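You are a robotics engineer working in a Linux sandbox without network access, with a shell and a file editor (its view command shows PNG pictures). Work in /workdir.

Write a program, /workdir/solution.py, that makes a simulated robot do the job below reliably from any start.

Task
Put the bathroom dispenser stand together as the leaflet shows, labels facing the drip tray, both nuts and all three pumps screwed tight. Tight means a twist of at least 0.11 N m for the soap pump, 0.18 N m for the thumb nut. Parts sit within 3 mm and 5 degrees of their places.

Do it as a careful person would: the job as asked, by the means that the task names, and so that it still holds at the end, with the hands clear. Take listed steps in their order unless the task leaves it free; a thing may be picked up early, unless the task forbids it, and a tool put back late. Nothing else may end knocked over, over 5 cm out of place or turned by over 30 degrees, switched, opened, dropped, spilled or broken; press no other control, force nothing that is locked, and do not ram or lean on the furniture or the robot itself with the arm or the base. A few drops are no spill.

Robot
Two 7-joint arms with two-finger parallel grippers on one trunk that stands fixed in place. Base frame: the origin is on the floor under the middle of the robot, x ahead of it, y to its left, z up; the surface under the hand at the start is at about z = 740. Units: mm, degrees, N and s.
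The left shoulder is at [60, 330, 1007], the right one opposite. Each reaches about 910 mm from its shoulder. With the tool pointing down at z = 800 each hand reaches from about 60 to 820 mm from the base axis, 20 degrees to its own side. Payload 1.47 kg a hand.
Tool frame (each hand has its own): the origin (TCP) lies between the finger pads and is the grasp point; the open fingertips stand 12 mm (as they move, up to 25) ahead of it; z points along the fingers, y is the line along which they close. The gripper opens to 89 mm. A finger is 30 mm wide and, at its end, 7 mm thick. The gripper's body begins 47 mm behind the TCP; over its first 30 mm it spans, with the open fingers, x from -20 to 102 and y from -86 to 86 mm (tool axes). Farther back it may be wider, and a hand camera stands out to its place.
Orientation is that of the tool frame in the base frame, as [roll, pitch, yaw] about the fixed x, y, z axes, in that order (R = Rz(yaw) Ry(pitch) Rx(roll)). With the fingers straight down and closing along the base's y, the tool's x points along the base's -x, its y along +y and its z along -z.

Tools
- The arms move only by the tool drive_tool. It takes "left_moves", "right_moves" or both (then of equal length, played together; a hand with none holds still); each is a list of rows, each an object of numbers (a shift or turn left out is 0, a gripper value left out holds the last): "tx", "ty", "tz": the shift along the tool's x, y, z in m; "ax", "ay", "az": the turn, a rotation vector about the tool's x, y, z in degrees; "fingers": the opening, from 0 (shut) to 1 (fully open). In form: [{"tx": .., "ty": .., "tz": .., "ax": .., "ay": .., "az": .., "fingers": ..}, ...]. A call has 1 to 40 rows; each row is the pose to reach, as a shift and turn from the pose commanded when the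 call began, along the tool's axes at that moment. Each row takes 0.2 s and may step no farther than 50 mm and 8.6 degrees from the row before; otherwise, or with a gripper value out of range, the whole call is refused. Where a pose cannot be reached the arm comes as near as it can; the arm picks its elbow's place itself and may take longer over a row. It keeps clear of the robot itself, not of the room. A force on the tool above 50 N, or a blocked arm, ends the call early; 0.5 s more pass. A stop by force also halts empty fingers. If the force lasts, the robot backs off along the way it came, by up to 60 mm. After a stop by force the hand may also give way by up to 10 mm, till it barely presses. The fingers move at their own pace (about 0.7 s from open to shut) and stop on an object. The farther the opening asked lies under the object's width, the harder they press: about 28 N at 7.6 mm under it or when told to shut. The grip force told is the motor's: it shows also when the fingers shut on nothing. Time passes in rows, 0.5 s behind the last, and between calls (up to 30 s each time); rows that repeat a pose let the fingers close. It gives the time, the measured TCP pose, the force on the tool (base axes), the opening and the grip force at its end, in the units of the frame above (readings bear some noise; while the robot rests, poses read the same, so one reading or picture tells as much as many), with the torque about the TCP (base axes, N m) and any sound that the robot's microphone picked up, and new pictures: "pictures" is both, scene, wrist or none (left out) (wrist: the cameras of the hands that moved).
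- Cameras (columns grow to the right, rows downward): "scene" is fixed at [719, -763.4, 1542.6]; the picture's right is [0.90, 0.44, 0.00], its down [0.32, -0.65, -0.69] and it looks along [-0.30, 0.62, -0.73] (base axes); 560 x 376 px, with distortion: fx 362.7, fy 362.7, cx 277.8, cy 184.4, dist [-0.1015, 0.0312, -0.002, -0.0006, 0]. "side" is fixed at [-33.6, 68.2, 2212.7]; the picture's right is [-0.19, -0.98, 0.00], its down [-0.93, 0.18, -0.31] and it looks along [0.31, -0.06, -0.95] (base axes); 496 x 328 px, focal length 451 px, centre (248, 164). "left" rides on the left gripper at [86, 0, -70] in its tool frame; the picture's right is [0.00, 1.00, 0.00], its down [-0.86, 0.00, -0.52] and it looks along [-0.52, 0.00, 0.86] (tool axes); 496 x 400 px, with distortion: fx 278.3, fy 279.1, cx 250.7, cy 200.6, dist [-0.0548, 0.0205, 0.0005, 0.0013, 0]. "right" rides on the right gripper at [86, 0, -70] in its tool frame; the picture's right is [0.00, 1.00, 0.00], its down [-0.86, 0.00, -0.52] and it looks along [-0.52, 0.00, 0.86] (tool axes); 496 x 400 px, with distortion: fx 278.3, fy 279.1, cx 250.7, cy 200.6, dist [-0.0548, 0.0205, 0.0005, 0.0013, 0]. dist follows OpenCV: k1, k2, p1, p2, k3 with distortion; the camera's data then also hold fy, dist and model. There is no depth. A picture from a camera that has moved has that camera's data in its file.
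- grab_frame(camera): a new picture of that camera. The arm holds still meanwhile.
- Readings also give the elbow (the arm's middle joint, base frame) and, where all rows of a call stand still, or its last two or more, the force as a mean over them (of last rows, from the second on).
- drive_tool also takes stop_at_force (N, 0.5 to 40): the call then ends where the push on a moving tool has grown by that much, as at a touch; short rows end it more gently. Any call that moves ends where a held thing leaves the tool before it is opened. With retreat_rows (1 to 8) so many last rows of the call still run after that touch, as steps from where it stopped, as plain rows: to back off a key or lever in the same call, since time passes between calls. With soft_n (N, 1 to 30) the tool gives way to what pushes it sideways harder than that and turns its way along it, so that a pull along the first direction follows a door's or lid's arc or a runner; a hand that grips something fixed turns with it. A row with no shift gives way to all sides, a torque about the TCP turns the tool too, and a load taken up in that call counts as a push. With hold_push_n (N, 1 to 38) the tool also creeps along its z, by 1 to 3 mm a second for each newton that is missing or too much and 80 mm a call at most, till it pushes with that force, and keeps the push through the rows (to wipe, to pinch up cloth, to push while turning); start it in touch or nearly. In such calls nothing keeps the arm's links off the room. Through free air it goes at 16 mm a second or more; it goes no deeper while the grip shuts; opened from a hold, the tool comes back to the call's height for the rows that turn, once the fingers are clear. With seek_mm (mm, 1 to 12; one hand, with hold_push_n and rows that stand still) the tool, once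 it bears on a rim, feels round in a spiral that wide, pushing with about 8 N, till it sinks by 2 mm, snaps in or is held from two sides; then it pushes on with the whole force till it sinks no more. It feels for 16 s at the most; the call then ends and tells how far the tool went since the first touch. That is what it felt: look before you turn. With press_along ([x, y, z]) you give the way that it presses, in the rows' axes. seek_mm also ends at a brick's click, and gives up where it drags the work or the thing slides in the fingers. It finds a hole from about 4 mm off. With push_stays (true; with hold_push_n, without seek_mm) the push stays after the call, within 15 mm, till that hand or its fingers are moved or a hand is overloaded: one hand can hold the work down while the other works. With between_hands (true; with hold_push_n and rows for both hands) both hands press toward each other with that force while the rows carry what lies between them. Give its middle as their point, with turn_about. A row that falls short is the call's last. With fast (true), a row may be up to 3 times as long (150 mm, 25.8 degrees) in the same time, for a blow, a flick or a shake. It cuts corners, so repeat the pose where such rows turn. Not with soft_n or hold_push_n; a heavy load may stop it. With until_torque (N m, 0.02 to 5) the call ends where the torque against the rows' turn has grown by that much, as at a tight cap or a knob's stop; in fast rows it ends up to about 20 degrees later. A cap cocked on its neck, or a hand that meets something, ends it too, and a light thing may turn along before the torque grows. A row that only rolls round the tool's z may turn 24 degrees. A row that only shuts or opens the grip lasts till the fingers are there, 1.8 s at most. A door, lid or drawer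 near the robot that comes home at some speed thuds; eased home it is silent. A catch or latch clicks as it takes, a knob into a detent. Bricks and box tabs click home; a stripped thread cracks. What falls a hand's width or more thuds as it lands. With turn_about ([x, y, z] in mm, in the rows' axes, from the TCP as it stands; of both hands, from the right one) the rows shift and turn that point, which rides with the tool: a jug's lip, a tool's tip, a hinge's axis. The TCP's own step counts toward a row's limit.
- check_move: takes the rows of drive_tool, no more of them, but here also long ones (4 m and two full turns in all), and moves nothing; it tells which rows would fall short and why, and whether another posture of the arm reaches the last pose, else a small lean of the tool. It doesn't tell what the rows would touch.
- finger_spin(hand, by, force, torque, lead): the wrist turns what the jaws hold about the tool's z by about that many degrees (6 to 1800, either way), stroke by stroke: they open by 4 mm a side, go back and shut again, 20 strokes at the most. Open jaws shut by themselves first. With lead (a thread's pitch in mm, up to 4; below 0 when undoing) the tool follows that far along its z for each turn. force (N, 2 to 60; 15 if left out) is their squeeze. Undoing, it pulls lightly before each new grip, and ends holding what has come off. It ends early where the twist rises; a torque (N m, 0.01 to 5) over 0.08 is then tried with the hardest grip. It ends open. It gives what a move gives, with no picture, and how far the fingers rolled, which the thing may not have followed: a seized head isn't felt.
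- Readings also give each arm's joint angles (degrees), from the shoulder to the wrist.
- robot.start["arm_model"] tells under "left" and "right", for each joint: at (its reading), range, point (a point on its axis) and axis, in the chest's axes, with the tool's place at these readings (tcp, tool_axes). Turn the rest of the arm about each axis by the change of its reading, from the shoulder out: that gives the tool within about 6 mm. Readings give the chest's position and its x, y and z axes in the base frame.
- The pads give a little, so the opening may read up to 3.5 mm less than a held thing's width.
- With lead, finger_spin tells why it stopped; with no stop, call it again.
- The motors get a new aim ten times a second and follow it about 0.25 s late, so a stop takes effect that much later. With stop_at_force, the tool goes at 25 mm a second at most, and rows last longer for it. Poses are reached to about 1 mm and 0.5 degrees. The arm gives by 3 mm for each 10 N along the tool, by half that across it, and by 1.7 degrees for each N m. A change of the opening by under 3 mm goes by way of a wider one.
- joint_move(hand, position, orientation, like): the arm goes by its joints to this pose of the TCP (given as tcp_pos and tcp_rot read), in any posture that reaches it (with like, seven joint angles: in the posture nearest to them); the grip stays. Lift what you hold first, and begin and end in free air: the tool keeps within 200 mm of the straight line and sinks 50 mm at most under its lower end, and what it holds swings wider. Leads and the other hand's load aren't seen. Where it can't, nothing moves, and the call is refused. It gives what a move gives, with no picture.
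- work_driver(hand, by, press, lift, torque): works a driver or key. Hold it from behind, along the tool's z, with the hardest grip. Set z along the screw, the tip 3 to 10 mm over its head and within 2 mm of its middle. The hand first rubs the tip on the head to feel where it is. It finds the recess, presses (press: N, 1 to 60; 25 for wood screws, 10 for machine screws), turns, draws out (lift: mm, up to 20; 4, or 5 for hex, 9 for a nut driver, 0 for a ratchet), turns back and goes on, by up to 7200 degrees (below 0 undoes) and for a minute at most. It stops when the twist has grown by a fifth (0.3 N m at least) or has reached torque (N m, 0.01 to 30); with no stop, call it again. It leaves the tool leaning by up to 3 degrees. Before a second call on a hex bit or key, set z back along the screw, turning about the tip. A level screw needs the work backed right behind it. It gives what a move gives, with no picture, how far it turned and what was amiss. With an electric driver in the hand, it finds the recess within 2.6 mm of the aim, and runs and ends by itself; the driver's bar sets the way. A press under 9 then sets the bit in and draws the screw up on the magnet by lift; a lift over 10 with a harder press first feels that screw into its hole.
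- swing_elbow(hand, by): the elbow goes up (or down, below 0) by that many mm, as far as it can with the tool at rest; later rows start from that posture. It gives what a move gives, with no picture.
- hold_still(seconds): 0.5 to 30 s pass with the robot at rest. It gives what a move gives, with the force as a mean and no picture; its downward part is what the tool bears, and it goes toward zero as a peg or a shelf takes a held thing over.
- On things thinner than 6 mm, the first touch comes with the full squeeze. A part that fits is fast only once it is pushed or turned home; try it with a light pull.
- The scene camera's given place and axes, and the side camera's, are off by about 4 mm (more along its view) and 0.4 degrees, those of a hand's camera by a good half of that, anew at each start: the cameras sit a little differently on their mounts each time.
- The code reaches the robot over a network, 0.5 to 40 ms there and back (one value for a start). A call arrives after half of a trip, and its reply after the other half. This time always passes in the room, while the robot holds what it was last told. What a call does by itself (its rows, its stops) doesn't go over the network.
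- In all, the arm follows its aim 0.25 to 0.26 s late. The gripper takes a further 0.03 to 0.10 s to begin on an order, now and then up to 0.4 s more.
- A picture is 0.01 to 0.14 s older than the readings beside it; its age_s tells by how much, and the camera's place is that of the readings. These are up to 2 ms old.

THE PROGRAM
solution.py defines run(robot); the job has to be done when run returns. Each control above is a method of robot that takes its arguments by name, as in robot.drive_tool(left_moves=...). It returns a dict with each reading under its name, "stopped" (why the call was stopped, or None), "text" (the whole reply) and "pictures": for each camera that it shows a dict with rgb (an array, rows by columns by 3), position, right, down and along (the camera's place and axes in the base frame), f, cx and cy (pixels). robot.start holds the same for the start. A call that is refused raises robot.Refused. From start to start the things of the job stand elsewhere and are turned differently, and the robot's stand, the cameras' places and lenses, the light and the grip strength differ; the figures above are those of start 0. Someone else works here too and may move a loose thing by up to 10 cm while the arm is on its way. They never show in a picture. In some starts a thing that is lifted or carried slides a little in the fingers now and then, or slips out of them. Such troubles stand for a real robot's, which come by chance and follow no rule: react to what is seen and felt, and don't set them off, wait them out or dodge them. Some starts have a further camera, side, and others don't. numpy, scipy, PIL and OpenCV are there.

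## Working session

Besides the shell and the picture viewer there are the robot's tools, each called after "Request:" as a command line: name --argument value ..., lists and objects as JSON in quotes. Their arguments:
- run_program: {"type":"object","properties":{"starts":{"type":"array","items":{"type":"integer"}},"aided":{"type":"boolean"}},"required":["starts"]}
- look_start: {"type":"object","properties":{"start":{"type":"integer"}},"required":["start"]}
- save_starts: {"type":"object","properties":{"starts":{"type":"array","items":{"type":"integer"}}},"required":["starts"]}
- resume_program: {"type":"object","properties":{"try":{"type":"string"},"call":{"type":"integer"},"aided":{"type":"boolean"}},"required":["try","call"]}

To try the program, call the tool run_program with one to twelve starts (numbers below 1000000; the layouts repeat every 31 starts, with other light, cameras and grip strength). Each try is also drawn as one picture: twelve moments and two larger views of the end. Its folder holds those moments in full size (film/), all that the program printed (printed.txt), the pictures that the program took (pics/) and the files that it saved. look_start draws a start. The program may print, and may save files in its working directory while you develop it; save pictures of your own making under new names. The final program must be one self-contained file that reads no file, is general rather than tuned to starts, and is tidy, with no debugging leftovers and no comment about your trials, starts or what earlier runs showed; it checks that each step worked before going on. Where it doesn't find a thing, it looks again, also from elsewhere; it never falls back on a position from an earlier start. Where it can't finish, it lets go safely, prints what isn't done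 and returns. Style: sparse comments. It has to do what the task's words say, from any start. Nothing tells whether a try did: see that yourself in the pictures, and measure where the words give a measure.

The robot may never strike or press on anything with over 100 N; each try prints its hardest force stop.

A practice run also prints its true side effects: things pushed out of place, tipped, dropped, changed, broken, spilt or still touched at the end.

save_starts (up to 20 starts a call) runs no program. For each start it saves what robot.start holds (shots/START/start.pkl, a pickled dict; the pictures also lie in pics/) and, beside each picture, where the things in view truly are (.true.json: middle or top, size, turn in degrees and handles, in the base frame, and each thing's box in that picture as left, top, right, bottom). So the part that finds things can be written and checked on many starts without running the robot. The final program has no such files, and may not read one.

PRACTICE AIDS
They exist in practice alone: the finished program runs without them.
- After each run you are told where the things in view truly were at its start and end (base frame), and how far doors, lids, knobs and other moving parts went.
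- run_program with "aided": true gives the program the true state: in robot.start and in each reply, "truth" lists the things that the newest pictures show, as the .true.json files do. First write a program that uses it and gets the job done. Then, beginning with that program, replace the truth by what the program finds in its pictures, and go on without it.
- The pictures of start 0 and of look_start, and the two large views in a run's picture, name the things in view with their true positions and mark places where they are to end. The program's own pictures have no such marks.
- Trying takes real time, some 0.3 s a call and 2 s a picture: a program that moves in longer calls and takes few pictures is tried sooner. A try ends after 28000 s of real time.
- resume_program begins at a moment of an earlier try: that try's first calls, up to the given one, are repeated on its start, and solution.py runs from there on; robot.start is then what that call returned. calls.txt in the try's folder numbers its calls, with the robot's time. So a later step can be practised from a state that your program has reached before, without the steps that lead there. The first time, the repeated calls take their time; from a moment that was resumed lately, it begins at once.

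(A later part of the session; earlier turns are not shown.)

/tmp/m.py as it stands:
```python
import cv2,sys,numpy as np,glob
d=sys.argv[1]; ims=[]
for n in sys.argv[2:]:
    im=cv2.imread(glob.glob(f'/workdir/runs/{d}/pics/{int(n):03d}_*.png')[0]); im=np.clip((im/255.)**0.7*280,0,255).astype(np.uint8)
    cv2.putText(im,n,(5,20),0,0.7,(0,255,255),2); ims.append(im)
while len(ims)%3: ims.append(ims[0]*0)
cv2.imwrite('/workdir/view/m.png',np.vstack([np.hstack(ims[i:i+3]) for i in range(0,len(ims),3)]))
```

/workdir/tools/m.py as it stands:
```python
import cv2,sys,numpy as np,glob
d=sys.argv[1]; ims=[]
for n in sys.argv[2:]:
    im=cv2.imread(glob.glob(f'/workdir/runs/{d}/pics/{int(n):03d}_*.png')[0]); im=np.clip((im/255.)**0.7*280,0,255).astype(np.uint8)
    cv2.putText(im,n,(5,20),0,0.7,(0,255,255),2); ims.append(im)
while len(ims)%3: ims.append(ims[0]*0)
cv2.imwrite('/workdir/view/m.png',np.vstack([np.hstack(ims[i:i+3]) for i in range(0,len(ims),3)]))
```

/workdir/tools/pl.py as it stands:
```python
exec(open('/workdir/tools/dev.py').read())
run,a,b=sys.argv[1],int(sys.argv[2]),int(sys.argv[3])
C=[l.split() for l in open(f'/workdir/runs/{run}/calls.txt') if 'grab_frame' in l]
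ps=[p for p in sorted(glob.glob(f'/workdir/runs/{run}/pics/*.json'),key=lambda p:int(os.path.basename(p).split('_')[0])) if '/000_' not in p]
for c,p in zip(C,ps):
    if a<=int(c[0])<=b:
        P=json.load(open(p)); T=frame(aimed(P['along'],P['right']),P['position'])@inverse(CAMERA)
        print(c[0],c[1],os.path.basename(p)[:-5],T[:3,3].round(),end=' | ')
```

Request:
run_program --starts '[2005,2006,2007,2008,2009]'

```text
start 2005: the program ran to its end; ended at 1391 s after 848 calls; force stops 0; side effects: none; picture: runs/044_start2005/film.png
truly, at the start (base frame, mm): dispenser stand middle [616.0, 2.0, 803.0], turned -18.0 degrees; shampoo bottle middle [586.0, 232.0, 798.0], turned -172.0 degrees; conditioner bottle middle [487.0, 326.0, 798.0], turned 170.0 degrees; body wash bottle middle [559.0, 395.0, 798.0], turned 61.0 degrees; lock bar middle [753.0, 274.0, 757.0], turned -101.0 degrees; drip tray middle [512.0, -423.0, 748.0], turned 88.0 degrees; soap pump middle [641.0, -132.0, 758.0], turned 43.0 degrees; soap pump middle [870.0, -259.0, 758.0], turned -72.0 degrees; soap pump middle [546.0, -416.0, 761.0], turned 150.0 degrees; thumb nut middle [634.0, -321.0, 749.0], turned 76.0 degrees; thumb nut middle [583.0, -280.0, 749.0], turned -143.0 degrees
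truly, at the end (base frame, mm): dispenser stand middle [583.0, -84.0, 803.0], turned -51.0 degrees; shampoo bottle middle [556.0, -15.0, 810.0], turned -51.0 degrees; conditioner bottle middle [600.0, -70.0, 810.0], turned -49.0 degrees; body wash bottle middle [645.0, -124.0, 810.0], turned -51.0 degrees; lock bar middle [599.0, -69.0, 851.0], turned -51.0 degrees; drip tray middle [560.0, -103.0, 760.0], turned 129.0 degrees; soap pump middle [548.0, -21.0, 845.0], turned -51.0 degrees; soap pump middle [592.0, -76.0, 845.0], turned -53.0 degrees; soap pump middle [637.0, -130.0, 845.0], turned -51.0 degrees; thumb nut middle [680.0, -168.0, 863.0], turned 61.0 degrees; thumb nut middle [521.0, 28.0, 863.0], turned -156.0 degrees
the shampoo slipped out
the shampoo does not go home

start 2006: the program ran to its end; ended at 1016 s after 669 calls; force stops 0; side effects: none; picture: runs/044_start2006/film.png
truly, at the start (base frame, mm): dispenser stand middle [702.0, -175.0, 803.0], turned 4.0 degrees; shampoo bottle middle [623.0, 201.0, 798.0], turned 81.0 degrees; conditioner bottle middle [603.0, 92.0, 798.0], turned 23.0 degrees; body wash bottle middle [506.0, 46.0, 798.0], turned -45.0 degrees; lock bar middle [719.0, 192.0, 757.0], turned -95.0 degrees; drip tray middle [581.0, -468.0, 748.0], turned 154.0 degrees; soap pump middle [646.0, -368.0, 748.0], turned 122.0 degrees; soap pump middle [488.0, -352.0, 758.0], turned 92.0 degrees; soap pump middle [686.0, -572.0, 752.0], turned 98.0 degrees; thumb nut middle [857.0, -373.0, 749.0], turned -14.0 degrees; thumb nut middle [567.0, -285.0, 749.0], turned -20.0 degrees
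truly, at the end (base frame, mm): dispenser stand middle [586.0, -191.0, 803.0], turned 13.0 degrees; shampoo bottle middle [512.0, -185.0, 810.0], turned 13.0 degrees; conditioner bottle middle [581.0, -170.0, 810.0], turned 13.0 degrees; body wash bottle middle [649.0, -154.0, 810.0], turned 13.0 degrees; lock bar middle [580.0, -171.0, 851.0], turned -167.0 degrees; drip tray middle [592.0, -220.0, 760.0], turned -168.0 degrees; soap pump middle [583.0, -180.0, 845.0], turned 13.0 degrees; soap pump middle [514.0, -195.0, 845.0], turned 13.0 degrees; soap pump middle [652.0, -164.0, 845.0], turned 15.0 degrees; thumb nut middle [704.0, -142.0, 863.0], turned -19.0 degrees; thumb nut middle [458.0, -198.0, 863.0], turned -29.0 degrees

start 2007: the program ran to its end; ended at 1060 s after 661 calls; force stops 0; side effects: none; picture: runs/044_start2007/film.png
truly, at the start (base frame, mm): dispenser stand middle [525.0, 14.0, 803.0], turned -175.0 degrees; shampoo bottle middle [466.0, 134.0, 798.0], turned -17.0 degrees; conditioner bottle middle [540.0, 226.0, 798.0], turned -29.0 degrees; body wash bottle middle [447.0, -150.0, 798.0], turned 114.0 degrees; lock bar middle [620.0, 256.0, 757.0], turned -89.0 degrees; drip tray middle [481.0, -365.0, 748.0], turned -5.0 degrees; soap pump middle [396.0, -210.0, 754.0], turned -33.0 degrees; soap pump middle [707.0, -93.0, 758.0], turned 122.0 degrees; soap pump middle [601.0, -102.0, 752.0], turned 99.0 degrees; thumb nut middle [375.0, -199.0, 749.0], turned -14.0 degrees; thumb nut middle [671.0, -91.0, 749.0], turned -159.0 degrees
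truly, at the end (base frame, mm): dispenser stand middle [525.0, 14.0, 803.0], turned -175.0 degrees; shampoo bottle middle [597.0, -2.0, 810.0], turned -175.0 degrees; conditioner bottle middle [526.0, -7.0, 810.0], turned -175.0 degrees; body wash bottle middle [457.0, -14.0, 810.0], turned -175.0 degrees; lock bar middle [528.0, -8.0, 851.0], turned -175.0 degrees; drip tray middle [523.0, 45.0, 760.0], turned 5.0 degrees; soap pump middle [456.0, -4.0, 845.0], turned -175.0 degrees; soap pump middle [525.0, 3.0, 845.0], turned -174.0 degrees; soap pump middle [596.0, 8.0, 845.0], turned -175.0 degrees; thumb nut middle [401.0, -19.0, 863.0], turned -1.0 degrees; thumb nut middle [652.0, 4.0, 863.0], turned -173.0 degrees
the label of the conditioner faces the wrong way

start 2008: the program ran to its end; ended at 1018 s after 658 calls; force stops 0; side effects: none; picture: runs/044_start2008/film.png
truly, at the start (base frame, mm): dispenser stand middle [681.0, 112.0, 803.0], turned 57.0 degrees; shampoo bottle middle [772.0, 368.0, 798.0], turned -124.0 degrees; conditioner bottle middle [465.0, 216.0, 798.0], turned 127.0 degrees; body wash bottle middle [452.0, 63.0, 798.0], turned -80.0 degrees; lock bar middle [596.0, 461.0, 757.0], turned -112.0 degrees; drip tray middle [529.0, -339.0, 748.0], turned 53.0 degrees; soap pump middle [484.0, -152.0, 758.0], turned -101.0 degrees; soap pump middle [760.0, -66.0, 752.0], turned -88.0 degrees; soap pump middle [588.0, -119.0, 758.0], turned 56.0 degrees; thumb nut middle [537.0, -78.0, 749.0], turned 159.0 degrees; thumb nut middle [440.0, -4.0, 749.0], turned -141.0 degrees; pump holder middle [671.0, -223.0, 779.0], turned -88.0 degrees; bar rest middle [596.0, 461.0, 747.0], turned -112.0 degrees
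truly, at the end (base frame, mm): dispenser stand middle [680.0, 112.0, 803.0], turned 57.0 degrees; shampoo bottle middle [625.0, 65.0, 810.0], turned 57.0 degrees; conditioner bottle middle [662.0, 124.0, 810.0], turned 57.0 degrees; body wash bottle middle [700.0, 183.0, 810.0], turned 57.0 degrees; lock bar middle [662.0, 123.0, 851.0], turned -123.0 degrees; drip tray middle [706.0, 95.0, 760.0], turned 58.0 degrees; soap pump middle [708.0, 178.0, 845.0], turned 58.0 degrees; soap pump middle [670.0, 119.0, 845.0], turned 58.0 degrees; soap pump middle [633.0, 59.0, 845.0], turned 57.0 degrees; thumb nut middle [594.0, 18.0, 863.0], turned 134.0 degrees; thumb nut middle [730.0, 230.0, 863.0], turned -69.0 degrees

start 2009: the program ran to its end; ended at 502 s after 242 calls; force stops 0; side effects: none; picture: runs/044_start2009/film.png
truly, at the start (base frame, mm): dispenser stand middle [498.0, -10.0, 803.0], turned 105.0 degrees; shampoo bottle middle [405.0, 211.0, 798.0], turned 97.0 degrees; conditioner bottle middle [699.0, 102.0, 798.0], turned -34.0 degrees; body wash bottle middle [704.0, -146.0, 798.0], turned 51.0 degrees; lock bar middle [654.0, 311.0, 757.0], turned -113.0 degrees; drip tray middle [531.0, -406.0, 748.0], turned -115.0 degrees; soap pump middle [604.0, -436.0, 758.0], turned -135.0 degrees; soap pump middle [656.0, -486.0, 758.0], turned -34.0 degrees; soap pump middle [538.0, -291.0, 790.0], turned -54.0 degrees; thumb nut middle [487.0, -259.0, 749.0], turned 80.0 degrees; thumb nut middle [438.0, -308.0, 749.0], turned 94.0 degrees
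truly, at the end (base frame, mm): dispenser stand middle [498.0, -10.0, 803.0], turned 105.0 degrees; shampoo bottle middle [494.0, -83.0, 810.0], turned 105.0 degrees; conditioner bottle middle [476.0, -15.0, 810.0], turned 105.0 degrees; body wash bottle middle [618.0, -39.0, 798.0], turned 73.0 degrees; lock bar middle [654.0, 311.0, 757.0], turned -113.0 degrees; drip tray middle [530.0, -1.0, 763.0], turned -75.0 degrees; soap pump middle [604.0, -436.0, 758.0], turned -135.0 degrees; soap pump middle [656.0, -486.0, 758.0], turned -34.0 degrees; soap pump middle [538.0, -291.0, 790.0], turned -54.0 degrees; thumb nut middle [487.0, -259.0, 749.0], turned 80.0 degrees; thumb nut middle [438.0, -308.0, 749.0], turned 94.0 degrees
the drip tray does not sit in its place
the fingers did not get to the drip tray
the body wash slipped out
the fingers did not get to the drip tray
the fingers did not get to the drip tray
the fingers did not get to the drip tray
the fingers did not get to the drip tray
Not in place: lock bar, drip tray, body wash, soap pump, soap pump, soap pump, thumb nut, thumb nut
```

```bash
cd /workdir; python3 tools/pl.py 044_start2009 28 242; echo; sed -n '36,90p' runs/044_start2009/calls.txt | sed 's/ s drive_tool//' | tr '\n' ';'
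```

```text
31 80.5 038_right [541. -34. 918.] | 33 84.0 041_right [496. -14. 924.] | 35 87.4 043_right [454.  14. 916.] | 37 94.2 046_right [ 554. -360.  849.] | 39 96.9 048_right [ 536. -298.  937.] | 46 110.4 057_right [515.  45. 834.] | 59 121.6 072_right [516.  47. 851.] | 61 124.5 074_right [548.  10. 895.] | 63 126.7 077_right [553.  -9. 924.] | 65 129.9 079_right [496. -68. 923.] | 67 133.2 081_right [404.  43. 895.] | 69 135.3 084_right [440.  48. 916.] | 71 137.4 086_right [523.   7. 946.] | 73 140.7 088_right [518.  -7. 945.] | 75 154.2 091_right [511.  -5. 861.] | 81 164.2 098_right [498. -10. 935.] | 83 167.7 100_right [442. -10. 925.] | 85 171.1 102_right [ 551. -103.  895.] | 87 173.6 105_right [ 529. -101.  918.] | 89 175.9 107_right [534.  -9. 949.] | 91 179.1 109_right [519.  -5. 948.] | 93 191.2 112_right [403. 212. 901.] | 99 202.8 119_right [495. -81. 891.] | 108 212.3 128_right [493. -82. 897.] | 111 217.2 132_right [ 523. -135.  936.] | 114 227.0 135_left [699. 102. 901.] | 120 241.1 142_left [476. -17. 893.] | 129 250.1 152_left [477. -12. 896.] | 132 254.8 155_left [475.  45. 936.] | 136 263.7 160_right [ 707. -144.  901.] | 145 278.0 170_right [498. -13. 936.] | 147 281.3 172_right [499.  43. 925.] | 149 284.1 174_right [ 498. -140.  953.] | 151 287.7 176_right [501. -13. 934.] | 153 293.2 179_right [539.  -9. 947.] | 156 296.4 182_right [581. -94. 917.] | 158 299.0 184_right [522. -10. 946.] | 160 309.9 187_right [483.  33. 985.] | 162 311.8 189_right [436. -47. 953.] | 164 315.2 191_right [495.  35. 986.] | 166 316.8 193_right [574. -10. 956.] | 168 322.8 195_right [636. -49. 936.] | 170 325.6 197_right [ 618. -141.  958.] | 172 327.7 200_right [606. -57. 936.] | 174 334.4 202_right [497.  69. 859.] | 180 344.8 208_right [495. -13. 933.] | 182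 347.5 211_right [ 549. -105.  894.] | 184 351.0 213_right [495. -12. 933.] | 186 354.3 215_right [534.  -8. 947.] | 188 356.6 217_right [576. -91. 917.] | 190 359.2 219_right [521. -12. 947.] | 192 376.5 222_right [491.  64. 860.] | 198 391.8 228_right [494.  -9. 932.] | 200 395.1 230_right [494.  -9. 932.] | 202 398.6 233_right [467.  38. 924.] | 204 401.8 235_right [447. -37. 924.] | 206 408.2 237_right [579. -88. 918.] | 208 410.4 239_right [535.  -5. 946.] | 210 413.7 241_right [521.  -9. 945.] | 212 426.4 244_right [494.  70. 859.] | 220 444.9 252_right [495.  -9. 931.] | 222 448.2 254_right [495. -11. 933.] | 224 451.7 257_right [468.  38. 923.] | 226 454.9 259_right [447. -39. 923.] | 228 460.1 261_right [538.  -7. 946.] | 230 462.4 263_right [579. -88. 916.] | 232 465.1 265_right [522. -11. 947.] | 234 477.5 268_right [495.  68. 859.] | 
36 94.2;37 94.2 s grab_frame;38 96.9;39 96.9 s grab_frame;40 99.2;41 102.6;42 103.3;43 104.3;44 106.6;45 110.4;46 110.4 s grab_frame;47 111.3;48 112.9;49 113.8;50 114.5;51 115.3;52 116.0;53 116.7;54 117.5;55 118.2;56 119.5;57 120.4;58 121.6;59 121.6 s grab_frame;60 124.5;61 124.5 s grab_frame;62 126.6;63 126.7 s grab_frame;64 129.9;65 129.9 s grab_frame;66 133.2;67 133.2 s grab_frame;68 135.3;69 135.3 s grab_frame;70 137.4;71 137.4 s grab_frame;72 140.6;73 140.7 s grab_frame;74 154.2;75 154.2 s grab_frame;76 160.0;77 160.7;78 162.0;79 162.7;80 164.2;81 164.2 s grab_frame;82 167.6;83 167.7 s grab_frame;84 171.0;85 171.1 s grab_frame;86 173.6;87 173.6 s grab_frame;88 175.8;89 175.9 s grab_frame;90 179.1;
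```

```bash
cd /workdir; ls; cmp solution.py old/solution_043.py && echo same; wc -l solution.py src/*; python3 tools/m.py 044_start2009 57 72 74 86 88 91 202 222 244
```

```text
__pycache__
old
pics
runs
shots
solution.py
src
start0
tools
view
same
  2401 solution.py
   346 src/p1_geometry.py
   156 src/p2_parts.py
   449 src/p3_fit.py
   222 src/p4_arm.py
   437 src/p5_room.py
   260 src/p6_cell.py
   531 src/p7_job.py
    77 src/x_base.py
    92 src/x_debug.py
    72 src/x_lab.py
    41 src/x_stress.py
  5084 total
```

View /workdir/view/m.png

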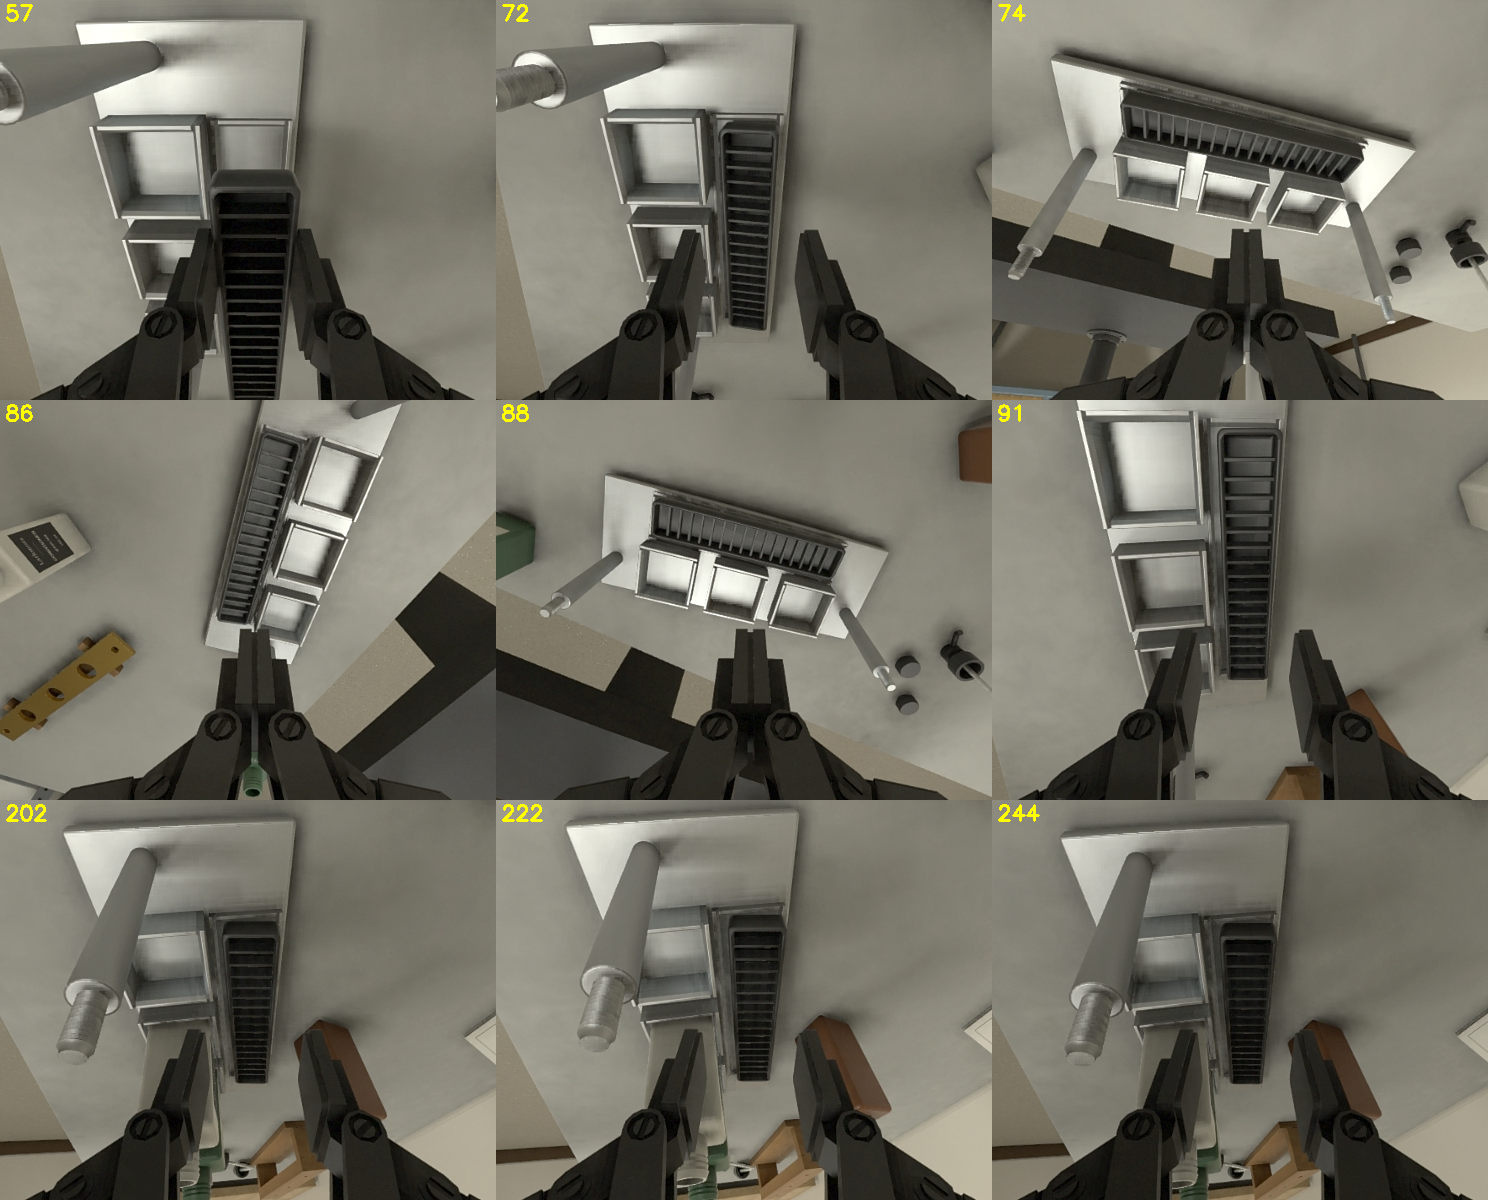

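```bash
cd /workdir; cat src/p7_job.py
```

```text
# ---------------------------------------------------------------- the job

PUMP_RESTING, NUT_RESTING, SCREWING_HEIGHT = BOTTLE_TOP - 68.4, STUD_TOP - 2.5, TABLE + POST_TOP + 39
TOUCH, STROKE, SPOUT_DRIFT = {"stop_at_force": 6}, 145, 0.6

# The width in the grip, the opening and lift between strokes, the twists needed and aimed at, and the most turning.
Thread = collections.namedtuple("Thread", "width opening lift needed aim most")
NUT_THREAD, PUMP_THREAD = Thread(26.3, 38, 0, 0.18, 0.28, 3600), Thread(31.6, 46, 46, 0.11, 0.21, 1500)


class Job(Cell):
    def __init__(self, robot):
        super().__init__(robot)
        stand, self.taken_from, self.holder_trail = self.stand, None, []
        any_way = np.array([turn(z=yaw) for yaw in range(0, 360, 15)])
        self.tray.target = Target(shift(0, TRAY_ROW, PLATE) @ any_way[::12], stand, (17, 12), 10.5)
        self.bar.target = Target(shift(0, ROW, POST_TOP) @ any_way[::12], stand, (25, 22, 19), 4)
        for bottle, x in zip(self.bottles, SOCKETS):
            bottle.target = Target([shift(x, ROW, PLATE)], stand, (25, 22), 3)
        self.studs = [Target(shift(x, ROW, NUT_RESTING) @ any_way[::2], stand, (6, 4), 2.5, 9.5, from_above=True)
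                      for x in POSTS]
        self.necks = [Target(shift(z=PUMP_RESTING) @ any_way, bottle, (73, 10, 7), 3, 5.6) for bottle in self.bottles]

    def take(self, thing, pick):
        arm, goal, width = pick.arm, thing.pose @ pick.grasp.pose, pick.grasp.width
        start = shift(*pick.approach) @ goal
        if norm((start - arm.aim)[:3, 3]) > 3 or norm(rotation_between(arm.aim, start)) > 2:
            arm.line(start)
        stopped = arm.line(shift(*5 * unit(pick.approach)) @ goal, **TOUCH) or arm.line_up(goal, 1, 1.5, **TOUCH)
        blocked = stopped and norm((arm.pose - goal)[:3, 3]) > 5
        if blocked or abs(arm.grip(0) - width) > 4.5:
            arm.grip(width + pick.margins.gap)
            arm.line(start)
            thing.lose()
            raise Trouble(f"the fingers {'did not get to' if blocked else 'missed'} the {thing.name}")
        arm.held, self.taken_from = thing, thing.pose
        thing.views, thing.screwed, thing.hard_to_take = [], 0, False
        thing.attach(arm)
        if arm.slide(pick.lift, stop_at_force=14) or abs(arm.opening - width) > 4.5:
            arm.line(goal, **TOUCH)
            self.let_go(self.taken_from, width + pick.margins.gap, pick.approach)
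            thing.lose()
            raise Trouble(f"the {thing.name} did not come up with the hand")

    def let_go(self, pose, opening, retreat):
        arm = self.busy
        arm.held.attach(None)
        arm.held.pose, arm.held = pose, None
        arm.grip(opening)
        arm.slide(retreat)

    def in_hand(self, grasp, view):
        """Finds how the held thing sits in the fingers; False if it doesn't show there."""
        expected = inverse(grasp.pose)
        found = find_in_hand(self.held, expected, view, self.busy.opening)
        self.held.local = expected if found is None else found
        return found is not None

    def lower(self, goal, gates, slack, feel):
        """Lowers the hand till what it holds touches; False if that isn't at the height of the goal."""
        arm = self.busy
        for height in gates:
            gate = shift(z=height) @ goal
            touched = arm.line(gate, **TOUCH) or arm.line_up(gate, **TOUCH)
            if touched:
                break
        else:
            touched = arm.slide(((goal - arm.pose)[2, 3] - 14) * UP, step=4, **TOUCH)
        if feel and (arm.pose - goal)[2, 3] > slack:
            arm.drive([np.zeros(6)] * 2, hold_push_n=9, seek_mm=4, press_along=(-arm.pose[2, :3]).tolist())
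        return bool(touched) and (arm.pose - goal)[2, 3] < slack

    def stuck(self, grasp):
        """Lifts the held thing; if it stays behind, what the fingers have shut on instead is set down again."""
        arm = self.busy
        arm.slide(20 * UP, step=10)
        stayed = abs(arm.opening - grasp.width) > 4.5
        if stayed:
            arm.slide(-20 * UP, **TOUCH)
        return stayed

    def put(self, thing, grasp, place):
        arm, target = self.busy, place.target
        self.go(arm, place.joints)
        for attempt in range(4):
            if target.base and abs(arm.opening - grasp.width) > 4.5:
                raise Trouble(f"the {thing.name} slid in the fingers")
            view = self.look()
            if not self.in_hand(grasp, view) and target.base:
                raise Trouble(f"the {thing.name} doesn't show in the hand")
            if target.base:
                self.check_stand(view)
            goal = target.poses[place.index] @ inverse(thing.local)
            hover = shift(z=target.hover) @ goal
            if norm((hover - arm.aim)[:3, 3]) > 3 or norm(rotation_between(arm.aim, hover)) > 1:
                arm.line(hover, step=8)
            home = self.lower(goal, target.gates, target.slack, attempt > 0)
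            if home or target.base is None or self.stuck(grasp):
                self.let_go(target.poses[place.index], max(grasp.width, arm.opening) + RELEASE.gap, place.retreat)
                return
            arm.line(hover)
        raise Trouble(f"the {thing.name} does not go home")

    def carry(self, thing, plan):
        """Takes a thing after a fresh look at it, and sets it down; gives its target, or None if there is no plan."""
        seen_from = None
        for _ in range(6):
            move = plan()
            if move is None:
                return None
            pick, place = move
            self.go(pick.arm, pick.joints, pick.grasp.width + pick.margins.gap)
            if seen_from is not None and norm((pick.arm.pose - seen_from)[:3, 3]) < 60:
                break
            planned, seen_from = thing.pose, pick.arm.pose
            if not self.check(thing, self.look()):
                seen_from = None
            elif all(norm((new - old)[:3, 3]) < 12 and norm(rotation_between(old, new)) < 12
                     for old, new in ((planned, thing.pose), (seen_from, pick.arm.pose))):
                pick = plan_pick(pick.arm, thing, pick.grasp, self.known(thing), [pick.lift], pick.margins)
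                if pick:
                    break
        else:
            raise Trouble(f"the {thing.name} does not stay where it is seen")
        self.take(thing, pick)
        self.put(thing, pick.grasp, place)
        if place.target.base is None:
            self.check(thing, self.look())
        return place.target

    def spots(self, thing, target=None, keep_clear=()):
        """Places on the table for a thing, if possible in easy reach of the arm that is nearest to its target."""
        def liked(spots):
            reaches = norm(spots[:, :2] - shoulders[:, None])
            onward = reaches[np.argmin(norm(target.poses[0, :2, 3] - shoulders))] if target else 0
            return (2 * ramp(np.abs(reaches.min(0) - 460), 80, 220) + ramp(reaches.max(0), 600, 800)
                    + 4 * ramp(onward, 580, 720) + norm((spots - thing.middle)[:, :2]) / 400)

        shoulders = np.array([arm.chain.shoulder[:2] for arm in self.arms])
        return free_spots(thing, self.known(thing) + list(keep_clear), self.area, liked)

    def plan_step(self, thing, target, things, keep_clear, margins):
        """A move to the target, or else to a place on the table, if possible one that leads on to the target."""
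        def leads_on(pose):
            return plan_move(self.arms, thing.placed_at(pose), target, things) is not None

        if isinstance(thing, Bottle) and target and not thing.label_found:
            self.read_label(thing)
            target = target if thing.label_found else None
        move = target and plan_move(self.arms, thing, target, things, margins)
        if move is None:
            spots = self.spots(thing, target, keep_clear)
            move = target and plan_move(self.arms, thing, spots, things, margins, leads_on)
            move = move or plan_move(self.arms, thing, spots, things, margins)
        return move

    def slide_holder(self, ways):
        """Slides the pump holder by the first of these shifts that a hand can make; False if there is none."""
        holder, things = self.holder, self.known(self.holder)
        for way in ways:
            move = plan_move(self.arms, holder, Target([shift(*way) @ holder.pose]), things, lifts=[way + 3 * UP])
            if move:
                pick, place = move
                self.go(pick.arm, pick.joints, pick.grasp.width + pick.margins.gap)
                self.take(holder, pick)
                self.let_go(place.target.poses[0], pick.grasp.width + RELEASE.gap, place.retreat)
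                self.check(holder, self.look())
                return True
        return False

    def uncover(self, thing):
        """Slides the pump holder off a thing; False if it isn't in the way, or can't be moved."""
        holder = self.holder
        if holder.pose is None or holder.distance(thing.corners).min() > 45:
            return False
        self.holder_trail.append(holder.middle)
        moved = self.slide_holder(shoves(self.arms, holder, thing, self.known(holder, thing), self.area))
        if moved:
            thing.lose()
        return moved

    def return_holder(self):
        """Slides the pump holder back to where it stood, if need be by the way that it came."""
        holder = self.holder
        for _ in range(5):
            if self.holder_trail and holder.pose is None:
                self.hunt(holder)
            ways = [place - holder.middle for place in self.holder_trail]
            if not ways or norm(ways[0]) < 20:
                return
            ways = [part * way for part in (1, 0.7) for way in ways if norm(way) > 20]
            if not self.slide_holder(free_shifts(holder, ways, self.known(holder), 2)):
                break
        raise Trouble("the pump holder is not back in its place")

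    def nudge(self, thing):
        """Drags a thing into the open with the fingertips on its top; False if there is no way to."""
        plan = plan_nudge(self.arms, thing, self.known(thing))
        if plan:
            arm, tool, pull = plan
            self.go(arm, arm.chain.solve(shift(z=65) @ tool)[0], 0)
            arm.slide(-72 * UP, stop_at_force=3)
            parts = np.r_[np.zeros(6), np.linspace(0, 1, int(norm(pull) / 4) + 2)]
            arm.follow(shifted(arm.aim, np.outer(parts, pull)), hold_push_n=5, press_along=(-arm.pose[2, :3]).tolist())
            arm.slide(60 * UP)
            thing.lose(thing.middle + pull)
        return bool(plan)

    def bring(self, thing, target=None, keep_clear=(), waiting=()):
        """Brings a thing to the target, or just out of the way; what hinders that is set aside first."""
        def plan(goal, *without):
            return self.plan_step(thing, goal, self.known(thing, *without), keep_clear, margins)

        margins = ROOMY
        for _ in range(8):
            if thing.pose is None:
                self.hunt(thing)
            reached = self.carry(thing, lambda: plan(target))
            if reached:
                if target in (None, reached):
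                    return
                margins = ROOMY
                continue
            skin = apply(thing.pose, thing.skin(10))
            near = [t for t in self.known(thing, *waiting) if t.loose and not t.fitted and t.distance(skin).min() < 120]
            if near and plan(None, *near):
                hindrance = min(near, key=lambda t: (plan(None, t) is None, t.distance(skin).min()))
                self.bring(hindrance, None, keep_clear, (*waiting, thing))
            elif margins is ROOMY:
                margins = NARROW
            elif can_take(self.arms, thing, self.known(thing)) or not (self.uncover(thing) or self.nudge(thing)):
                break
        thing.lose()
        thing.hard_to_take = True
        raise Trouble(f"the {thing.name} cannot be taken")

    def set_aside(self):
        """Puts what the hand holds on the table or back where it was, from higher up if the fingers are in the way."""
        arm, thing = self.busy, self.held
        self.in_hand(Grasp(inverse(thing.local), arm.opening, 0), self.look())
        grasp, things = Grasp(inverse(thing.local), max(arm.opening, thing.holds[0][2]), 0), self.known(thing)
        for rise, spots in itertools.product((0, 7, 14), (self.spots(thing), Target([self.taken_from]))):
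            target = Target(shift(z=rise) @ spots.poses, gates=(100,), costs=spots.costs)
            for _, index in pairings([(arm, grasp, arm.joints, 0)], target, things):
                place = plan_place(arm, thing, grasp, target, index, things)
                if place:
                    self.put(thing, grasp, place)
                    thing.pose = spots.poses[index]
                    return
        raise Trouble(f"the {thing.name} cannot be set down")

    def review(self):
        """Measures the stand, and drops from it the parts that aren't held down and no longer show in their seats."""
        views = self.measure_stand()
        unlocked = [self.bar] if self.bar.fitted else self.bottles
        for part in [self.tray] + unlocked * (not any(nut.fitted for nut in self.nuts)):
            if part.fitted:
                seat = part.pose
                if not in_seat(part, views, self.known()):
                    part.lose()
                else:
                    part.pose = seat

    def recover(self):
        """After a step went wrong: empties the hand, and finds the stand and the parts that are lost."""
        arm, thing = self.busy, self.held
        if thing and arm.empty:
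            self.let_go(None, 0, max(0, TABLE + 170 - arm.pose[2, 3]) * UP)
            thing.lose(arm.pose[:3, 3])
        elif thing:
            self.set_aside()
        if self.surveyed:
            self.review()
        for thing in (self.holder, *self.parts):
            if thing.pose is None and thing.lost_at is not None:
                with contextlib.suppress(Trouble):
                    self.hunt(thing)

    def finish(self):
        """Leaves the hands empty and clear."""
        with contextlib.suppress(Trouble):
            if self.held and not self.busy.empty:
                self.set_aside()
        with contextlib.suppress(Trouble):
            if self.held and not self.busy.empty:
                self.busy.slide(-300 * UP, **TOUCH)
        with contextlib.suppress(Trouble):
            if self.held:
                self.let_go(None, self.busy.opening + ROOMY.gap, -70 * self.busy.pose[:3, 2] + 30 * UP)
            self.return_holder()
        with contextlib.suppress(Trouble):
            self.park()

    def clear_stand(self, *but):
        for part in self.known(self.stand, *but):
            stray = part.loose and not part.fitted and part.pose is not None and not part.seated
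            if stray and part.distance(apply(self.stand.pose, self.stand.skin(5))).min() < 6:
                self.bring(part)

    def draw_stand_near(self):
        """Slides the stand by an empty socket till an upright hand reaches every screw."""
        stand = self.stand
        for _ in range(8):
            if spare_reach(self.arms, stand.pose) > 0 or any(bottle.fitted for bottle in self.bottles):
                return
            self.clear_stand()
            plan = plan_drag(self.arms, stand, self.known(stand, *stand.riders), self.area)
            if plan is None:
                break
            arm, tool, pull, poses, hindrances = plan
            if hindrances:
                self.bring(hindrances[0], None, [Stand(pose) for pose in poses[::2]])
                continue
            self.go(arm, arm.chain.solve(shift(z=70) @ tool)[0], 0)
            self.check_stand(self.look())
            if arm.line(shift(z=26) @ tool, **TOUCH) or arm.line_up(shift(z=26) @ tool, 1.5, 2, **TOUCH):
                raise Trouble("the fingers did not get into the socket")
            arm.line(tool, **TOUCH)
            way = unit(pull)
            arm.slide(20 * way - 2 * UP, step=6)
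            arm.slide(pull - 2 * UP, step=9)
            done = np.clip(((arm.pose - tool)[:3, 3] @ way - 10) / norm(pull), 0, 1)
            arm.slide(-17 * way + 4 * UP, step=6)
            arm.slide(70 * UP)
            stand.pose = blend(poses[0], poses[-1], done)
            self.measure_stand()
            if done < 0.3:
                raise Trouble("the stand did not slide")
        raise Trouble("the stand cannot be brought within reach")

    def make_sure(self, part, fault, views=()):
        """Looks from two sides whether a part is in its seat."""
        part.views = self.look_round(part.middle, 220, 2, directions(55, 40), views or [self.look()], but=part)
        if not in_seat(part, part.views, self.known()):
            part.lose()
            raise Trouble(f"the {part.name} {fault}")

    def fix(self, part):
        part.pose = upright(*part.pose[:2, 3], yaw_of(part.pose), part.target.poses[0, 2, 3] - part.target.sink)
        part.attach(self.stand)

    def install(self, part):
        """Brings a part to its place on the stand, unless it is there."""
        if part.fitted:
            return
        if not part.seated:
            self.clear_stand(part)
            self.bring(part, part.target)
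            self.make_sure(part, "does not sit in its place")
        self.fix(part)
        if isinstance(part, Bottle):
            part.label_found = False
            self.read_label(part)
            if not part.seated:
                part.attach(None)
                raise Trouble(f"the label of the {part.name} faces the wrong way")

    def hand_for(self, part):
        """The arm that turns a part from above, its postures over it by wrist angle, and its pose round it unwound."""
        centre = upright(*part.pose[:2, 3], 180, SCREWING_HEIGHT) @ DOWN
        postures = {arm: arm.chain.solve(shift(z=50) @ centre, spare=2)[0] for arm in self.arms}
        arm = min(self.arms, key=lambda arm: strain(postures[arm]) + (arm is not self.busy))
        if np.isnan(postures[arm]).any():
            raise Trouble(f"the {part.name} is out of reach")
        sense = np.sign(arm.chain.axes[6] @ arm.chain.tool[:3, 2])
        return arm, lambda wound: np.r_[postures[arm][:6], sense * wound], centre @ turn(z=-sense * postures[arm][6])

    def grip_on_thread(self, part, thread, goal):
        arm = self.busy
        from_above = (arm.aim - goal)[2, 3] > 10
        blocked = from_above and arm.line(shift(z=4) @ goal, **TOUCH) or arm.line_up(goal, 1, 1.5, **TOUCH)
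        if blocked or abs(arm.grip(0) - thread.width) > 4.5:
            arm.grip(thread.opening)
            arm.slide(60 * UP)
            raise Trouble(f"the fingers did not get round the {part.name}")

    def turn_loose(self, pump, angle):
        """Lifts a pump off the start of its thread, and sets it on again, turned by up to this angle."""
        arm, posture, centre = self.hand_for(pump)
        spout = signed_angle(centre[:3, 0], pump.pose[:3, 1], -UP)
        starts = [start for start in spout + np.array([-180, 0, 180]) if 60 - STROKE < start < STROKE]
        start = min(starts, key=lambda start: abs(start + angle))
        end = np.clip(start + angle, -STROKE, STROKE)
        self.go(arm, posture(start), PUMP_THREAD.opening)
        self.grip_on_thread(pump, PUMP_THREAD, centre @ turn(z=start))
        for wound, pull in ((start - 25, 5), (start - 50, 2), (start - 75, 2)):
            arm.slide(pull * UP)
            arm.roll(-25, step=9)
            if not arm.slide(8 * UP, step=4, **TOUCH):
                arm.roll(end - wound)
                break
        else:
            end = wound
        self.lower(centre @ turn(z=end), (10,), 2.5, True)
        pump.pose = pump.pose @ turn(z=start - end)
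        arm.grip(PUMP_THREAD.opening)
        arm.slide(60 * UP)

    def spout_error(self, pump, fault):
        """Makes sure of a pump on its bottle; gives the clockwise turn that would point its spout at the tray."""
        ways = directions(75, 55)
        behind = ways[unit(ways[:, :2]) @ pump.pose[:2, 1] > -0.45]
        self.make_sure(pump, fault, self.look_round(apply(pump.pose, 85 * UP), 190, 2, behind, but=pump))
        return signed_angle(pump.pose[:3, 1], self.stand.pose[:3, 1], -UP)

    def aim_spout(self, pump):
        """Points the spout at the tray before the pump is screwed on, for its thread takes whole turns."""
        for attempt in range(6):
            off = self.spout_error(pump, "did not stay on its thread") - SPOUT_DRIFT
            if abs(off) < 2.3 + 0.3 * attempt:
                return
            self.turn_loose(pump, off)
        raise Trouble("the spout cannot be pointed at the tray")

    def trim_spout(self, pump):
        """Turns a tight pump a little with its bottle, if the spout has ended up askew."""
        off = self.spout_error(pump, "is not all the way down")
        if abs(off) > 3.5:
            arm, posture, centre = self.hand_for(pump)
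            start = (signed_angle(centre[:3, 0], pump.pose[:3, 1], -UP) + 90) % 180 - 90
            self.go(arm, posture(start), PUMP_THREAD.opening)
            self.grip_on_thread(pump, PUMP_THREAD, centre @ turn(z=start))
            arm.roll(2.5 * np.sign(off))
            arm.grip(PUMP_THREAD.opening)
            arm.slide(60 * UP)

    def tighten(self, arm, thread, twists):
        """Turns on in small steps, noting the twists, till they show the thread to be tight or the fingers slip."""
        for _ in range(14):
            if arm.wound > 168:
                break
            arm.drive([(0, 0, 0, 0, 0, 3.5)] * 3)
            if norm(arm.reading("ft_force")[:2]) > 9 or abs(arm.opening - thread.width) > 4.5:
                return False
            twists.append(arm.reading("torque")[2])
            if len(twists) > 1 and np.mean(twists[-2:]) > thread.aim:
                return True
        return sum(twist > thread.needed + 0.035 for twist in twists) > 2

    def screw(self, part, thread):
        """Turns a part home from above, stroke by stroke. A spout is kept between the fingers."""
        arm, posture, centre = self.hand_for(part)
        spout, wound, tight, twists = signed_angle(centre[:3, 0], part.pose[:3, 1], -UP), None, False, []
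        for _ in range(20):
            start = (spout + STROKE) % 180 - STROKE if thread.lift else -STROKE
            goal = centre @ turn(z=start)
            if wound is None:
                self.go(arm, posture(start), thread.opening)
            elif arm.line(shift(z=thread.lift) @ centre @ turn(z=wound)) or arm.roll(start - wound, until_torque=0.3):
                break
            self.grip_on_thread(part, thread, goal)
            if not part.screwed:
                arm.drive([np.zeros(6)] * 3, hold_push_n=5)
            tight = arm.roll(STROKE - start, hold_push_n=4, until_torque=0.13) and self.tighten(arm, thread, twists)
            turned = (signed_angle(goal[:3, 0], arm.pose[:3, 0], -UP) + 15) % 360 - 15
            wound, spout, part.pose = start + turned, spout + turned, part.pose @ turn(z=-turned)
            part.screwed += turned
            arm.grip(thread.opening)
            arm.aim = arm.pose
            if tight or part.screwed > thread.most:
                break
        if tight and thread.lift:
            # The bottle has turned along within its play, and is turned back to the middle of it.
            arm.grip(0)
            arm.roll(-3.5)
            arm.grip(thread.opening)
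        arm.slide(60 * UP)
        if not tight:
            raise Trouble(f"the {part.name} did not get tight")

    def fasten(self, parts, target, thread):
        """Puts the handiest of these parts on its thread, unless one is there already, and screws it tight."""
        if any(part.fitted and part.target is target for part in parts):
            return
        free, axis = [part for part in parts if not part.fitted], target.poses[0, :3, 3]
        part = min(free, key=lambda p: (p.pose is None, p.hard_to_take, p.pose is None or norm(p.middle - axis)))
        for other in free:
            other.target = target if other is part else None
        if not part.seated or part.screwed > thread.most:
            self.clear_stand(part)
            self.bring(part, target)
        down = part.pose[2, 3] < axis[2] - target.sink + 2
        try:
            if isinstance(part, Pump) and not part.screwed:
                self.aim_spout(part)
            elif not part.screwed:
                self.make_sure(part, "did not stay on its thread")
            self.screw(part, thread)
        except Trouble:
            part.lose()
            raise
        self.fix(part)
        if isinstance(part, Pump) and not down:
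            self.trim_spout(part)
        elif not down:
            self.make_sure(part, "is not all the way down")

    def assemble(self):
        """Does what is left to do, in the leaflet's order."""
        if not self.surveyed:
            self.get_bearings()
        self.draw_stand_near()
        for part in (self.tray, *self.bottles, self.bar):
            self.install(part)
        for stud in self.studs:
            self.fasten(self.nuts, stud, NUT_THREAD)
        for neck in self.necks:
            self.fasten(self.pumps, neck, PUMP_THREAD)
        self.return_holder()
        self.review()
        if not self.tray.fitted:
            raise Trouble("the drip tray is no longer in its place")


def run(robot):
    job, troubles = Job(robot), collections.Counter()
    while troubles.total() < 25 and max(troubles.values(), default=0) < 4:
        try:
            if troubles:
                job.recover()
            job.assemble()
            break
        except Exception as trouble:
            print(trouble)
            troubles[str(trouble), len(job.stand.riders)] += 1
    job.finish()
    missing = [part.name for part in job.parts if not part.fitted]
    if missing:
        print("Not in place:", ", ".join(missing))
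```

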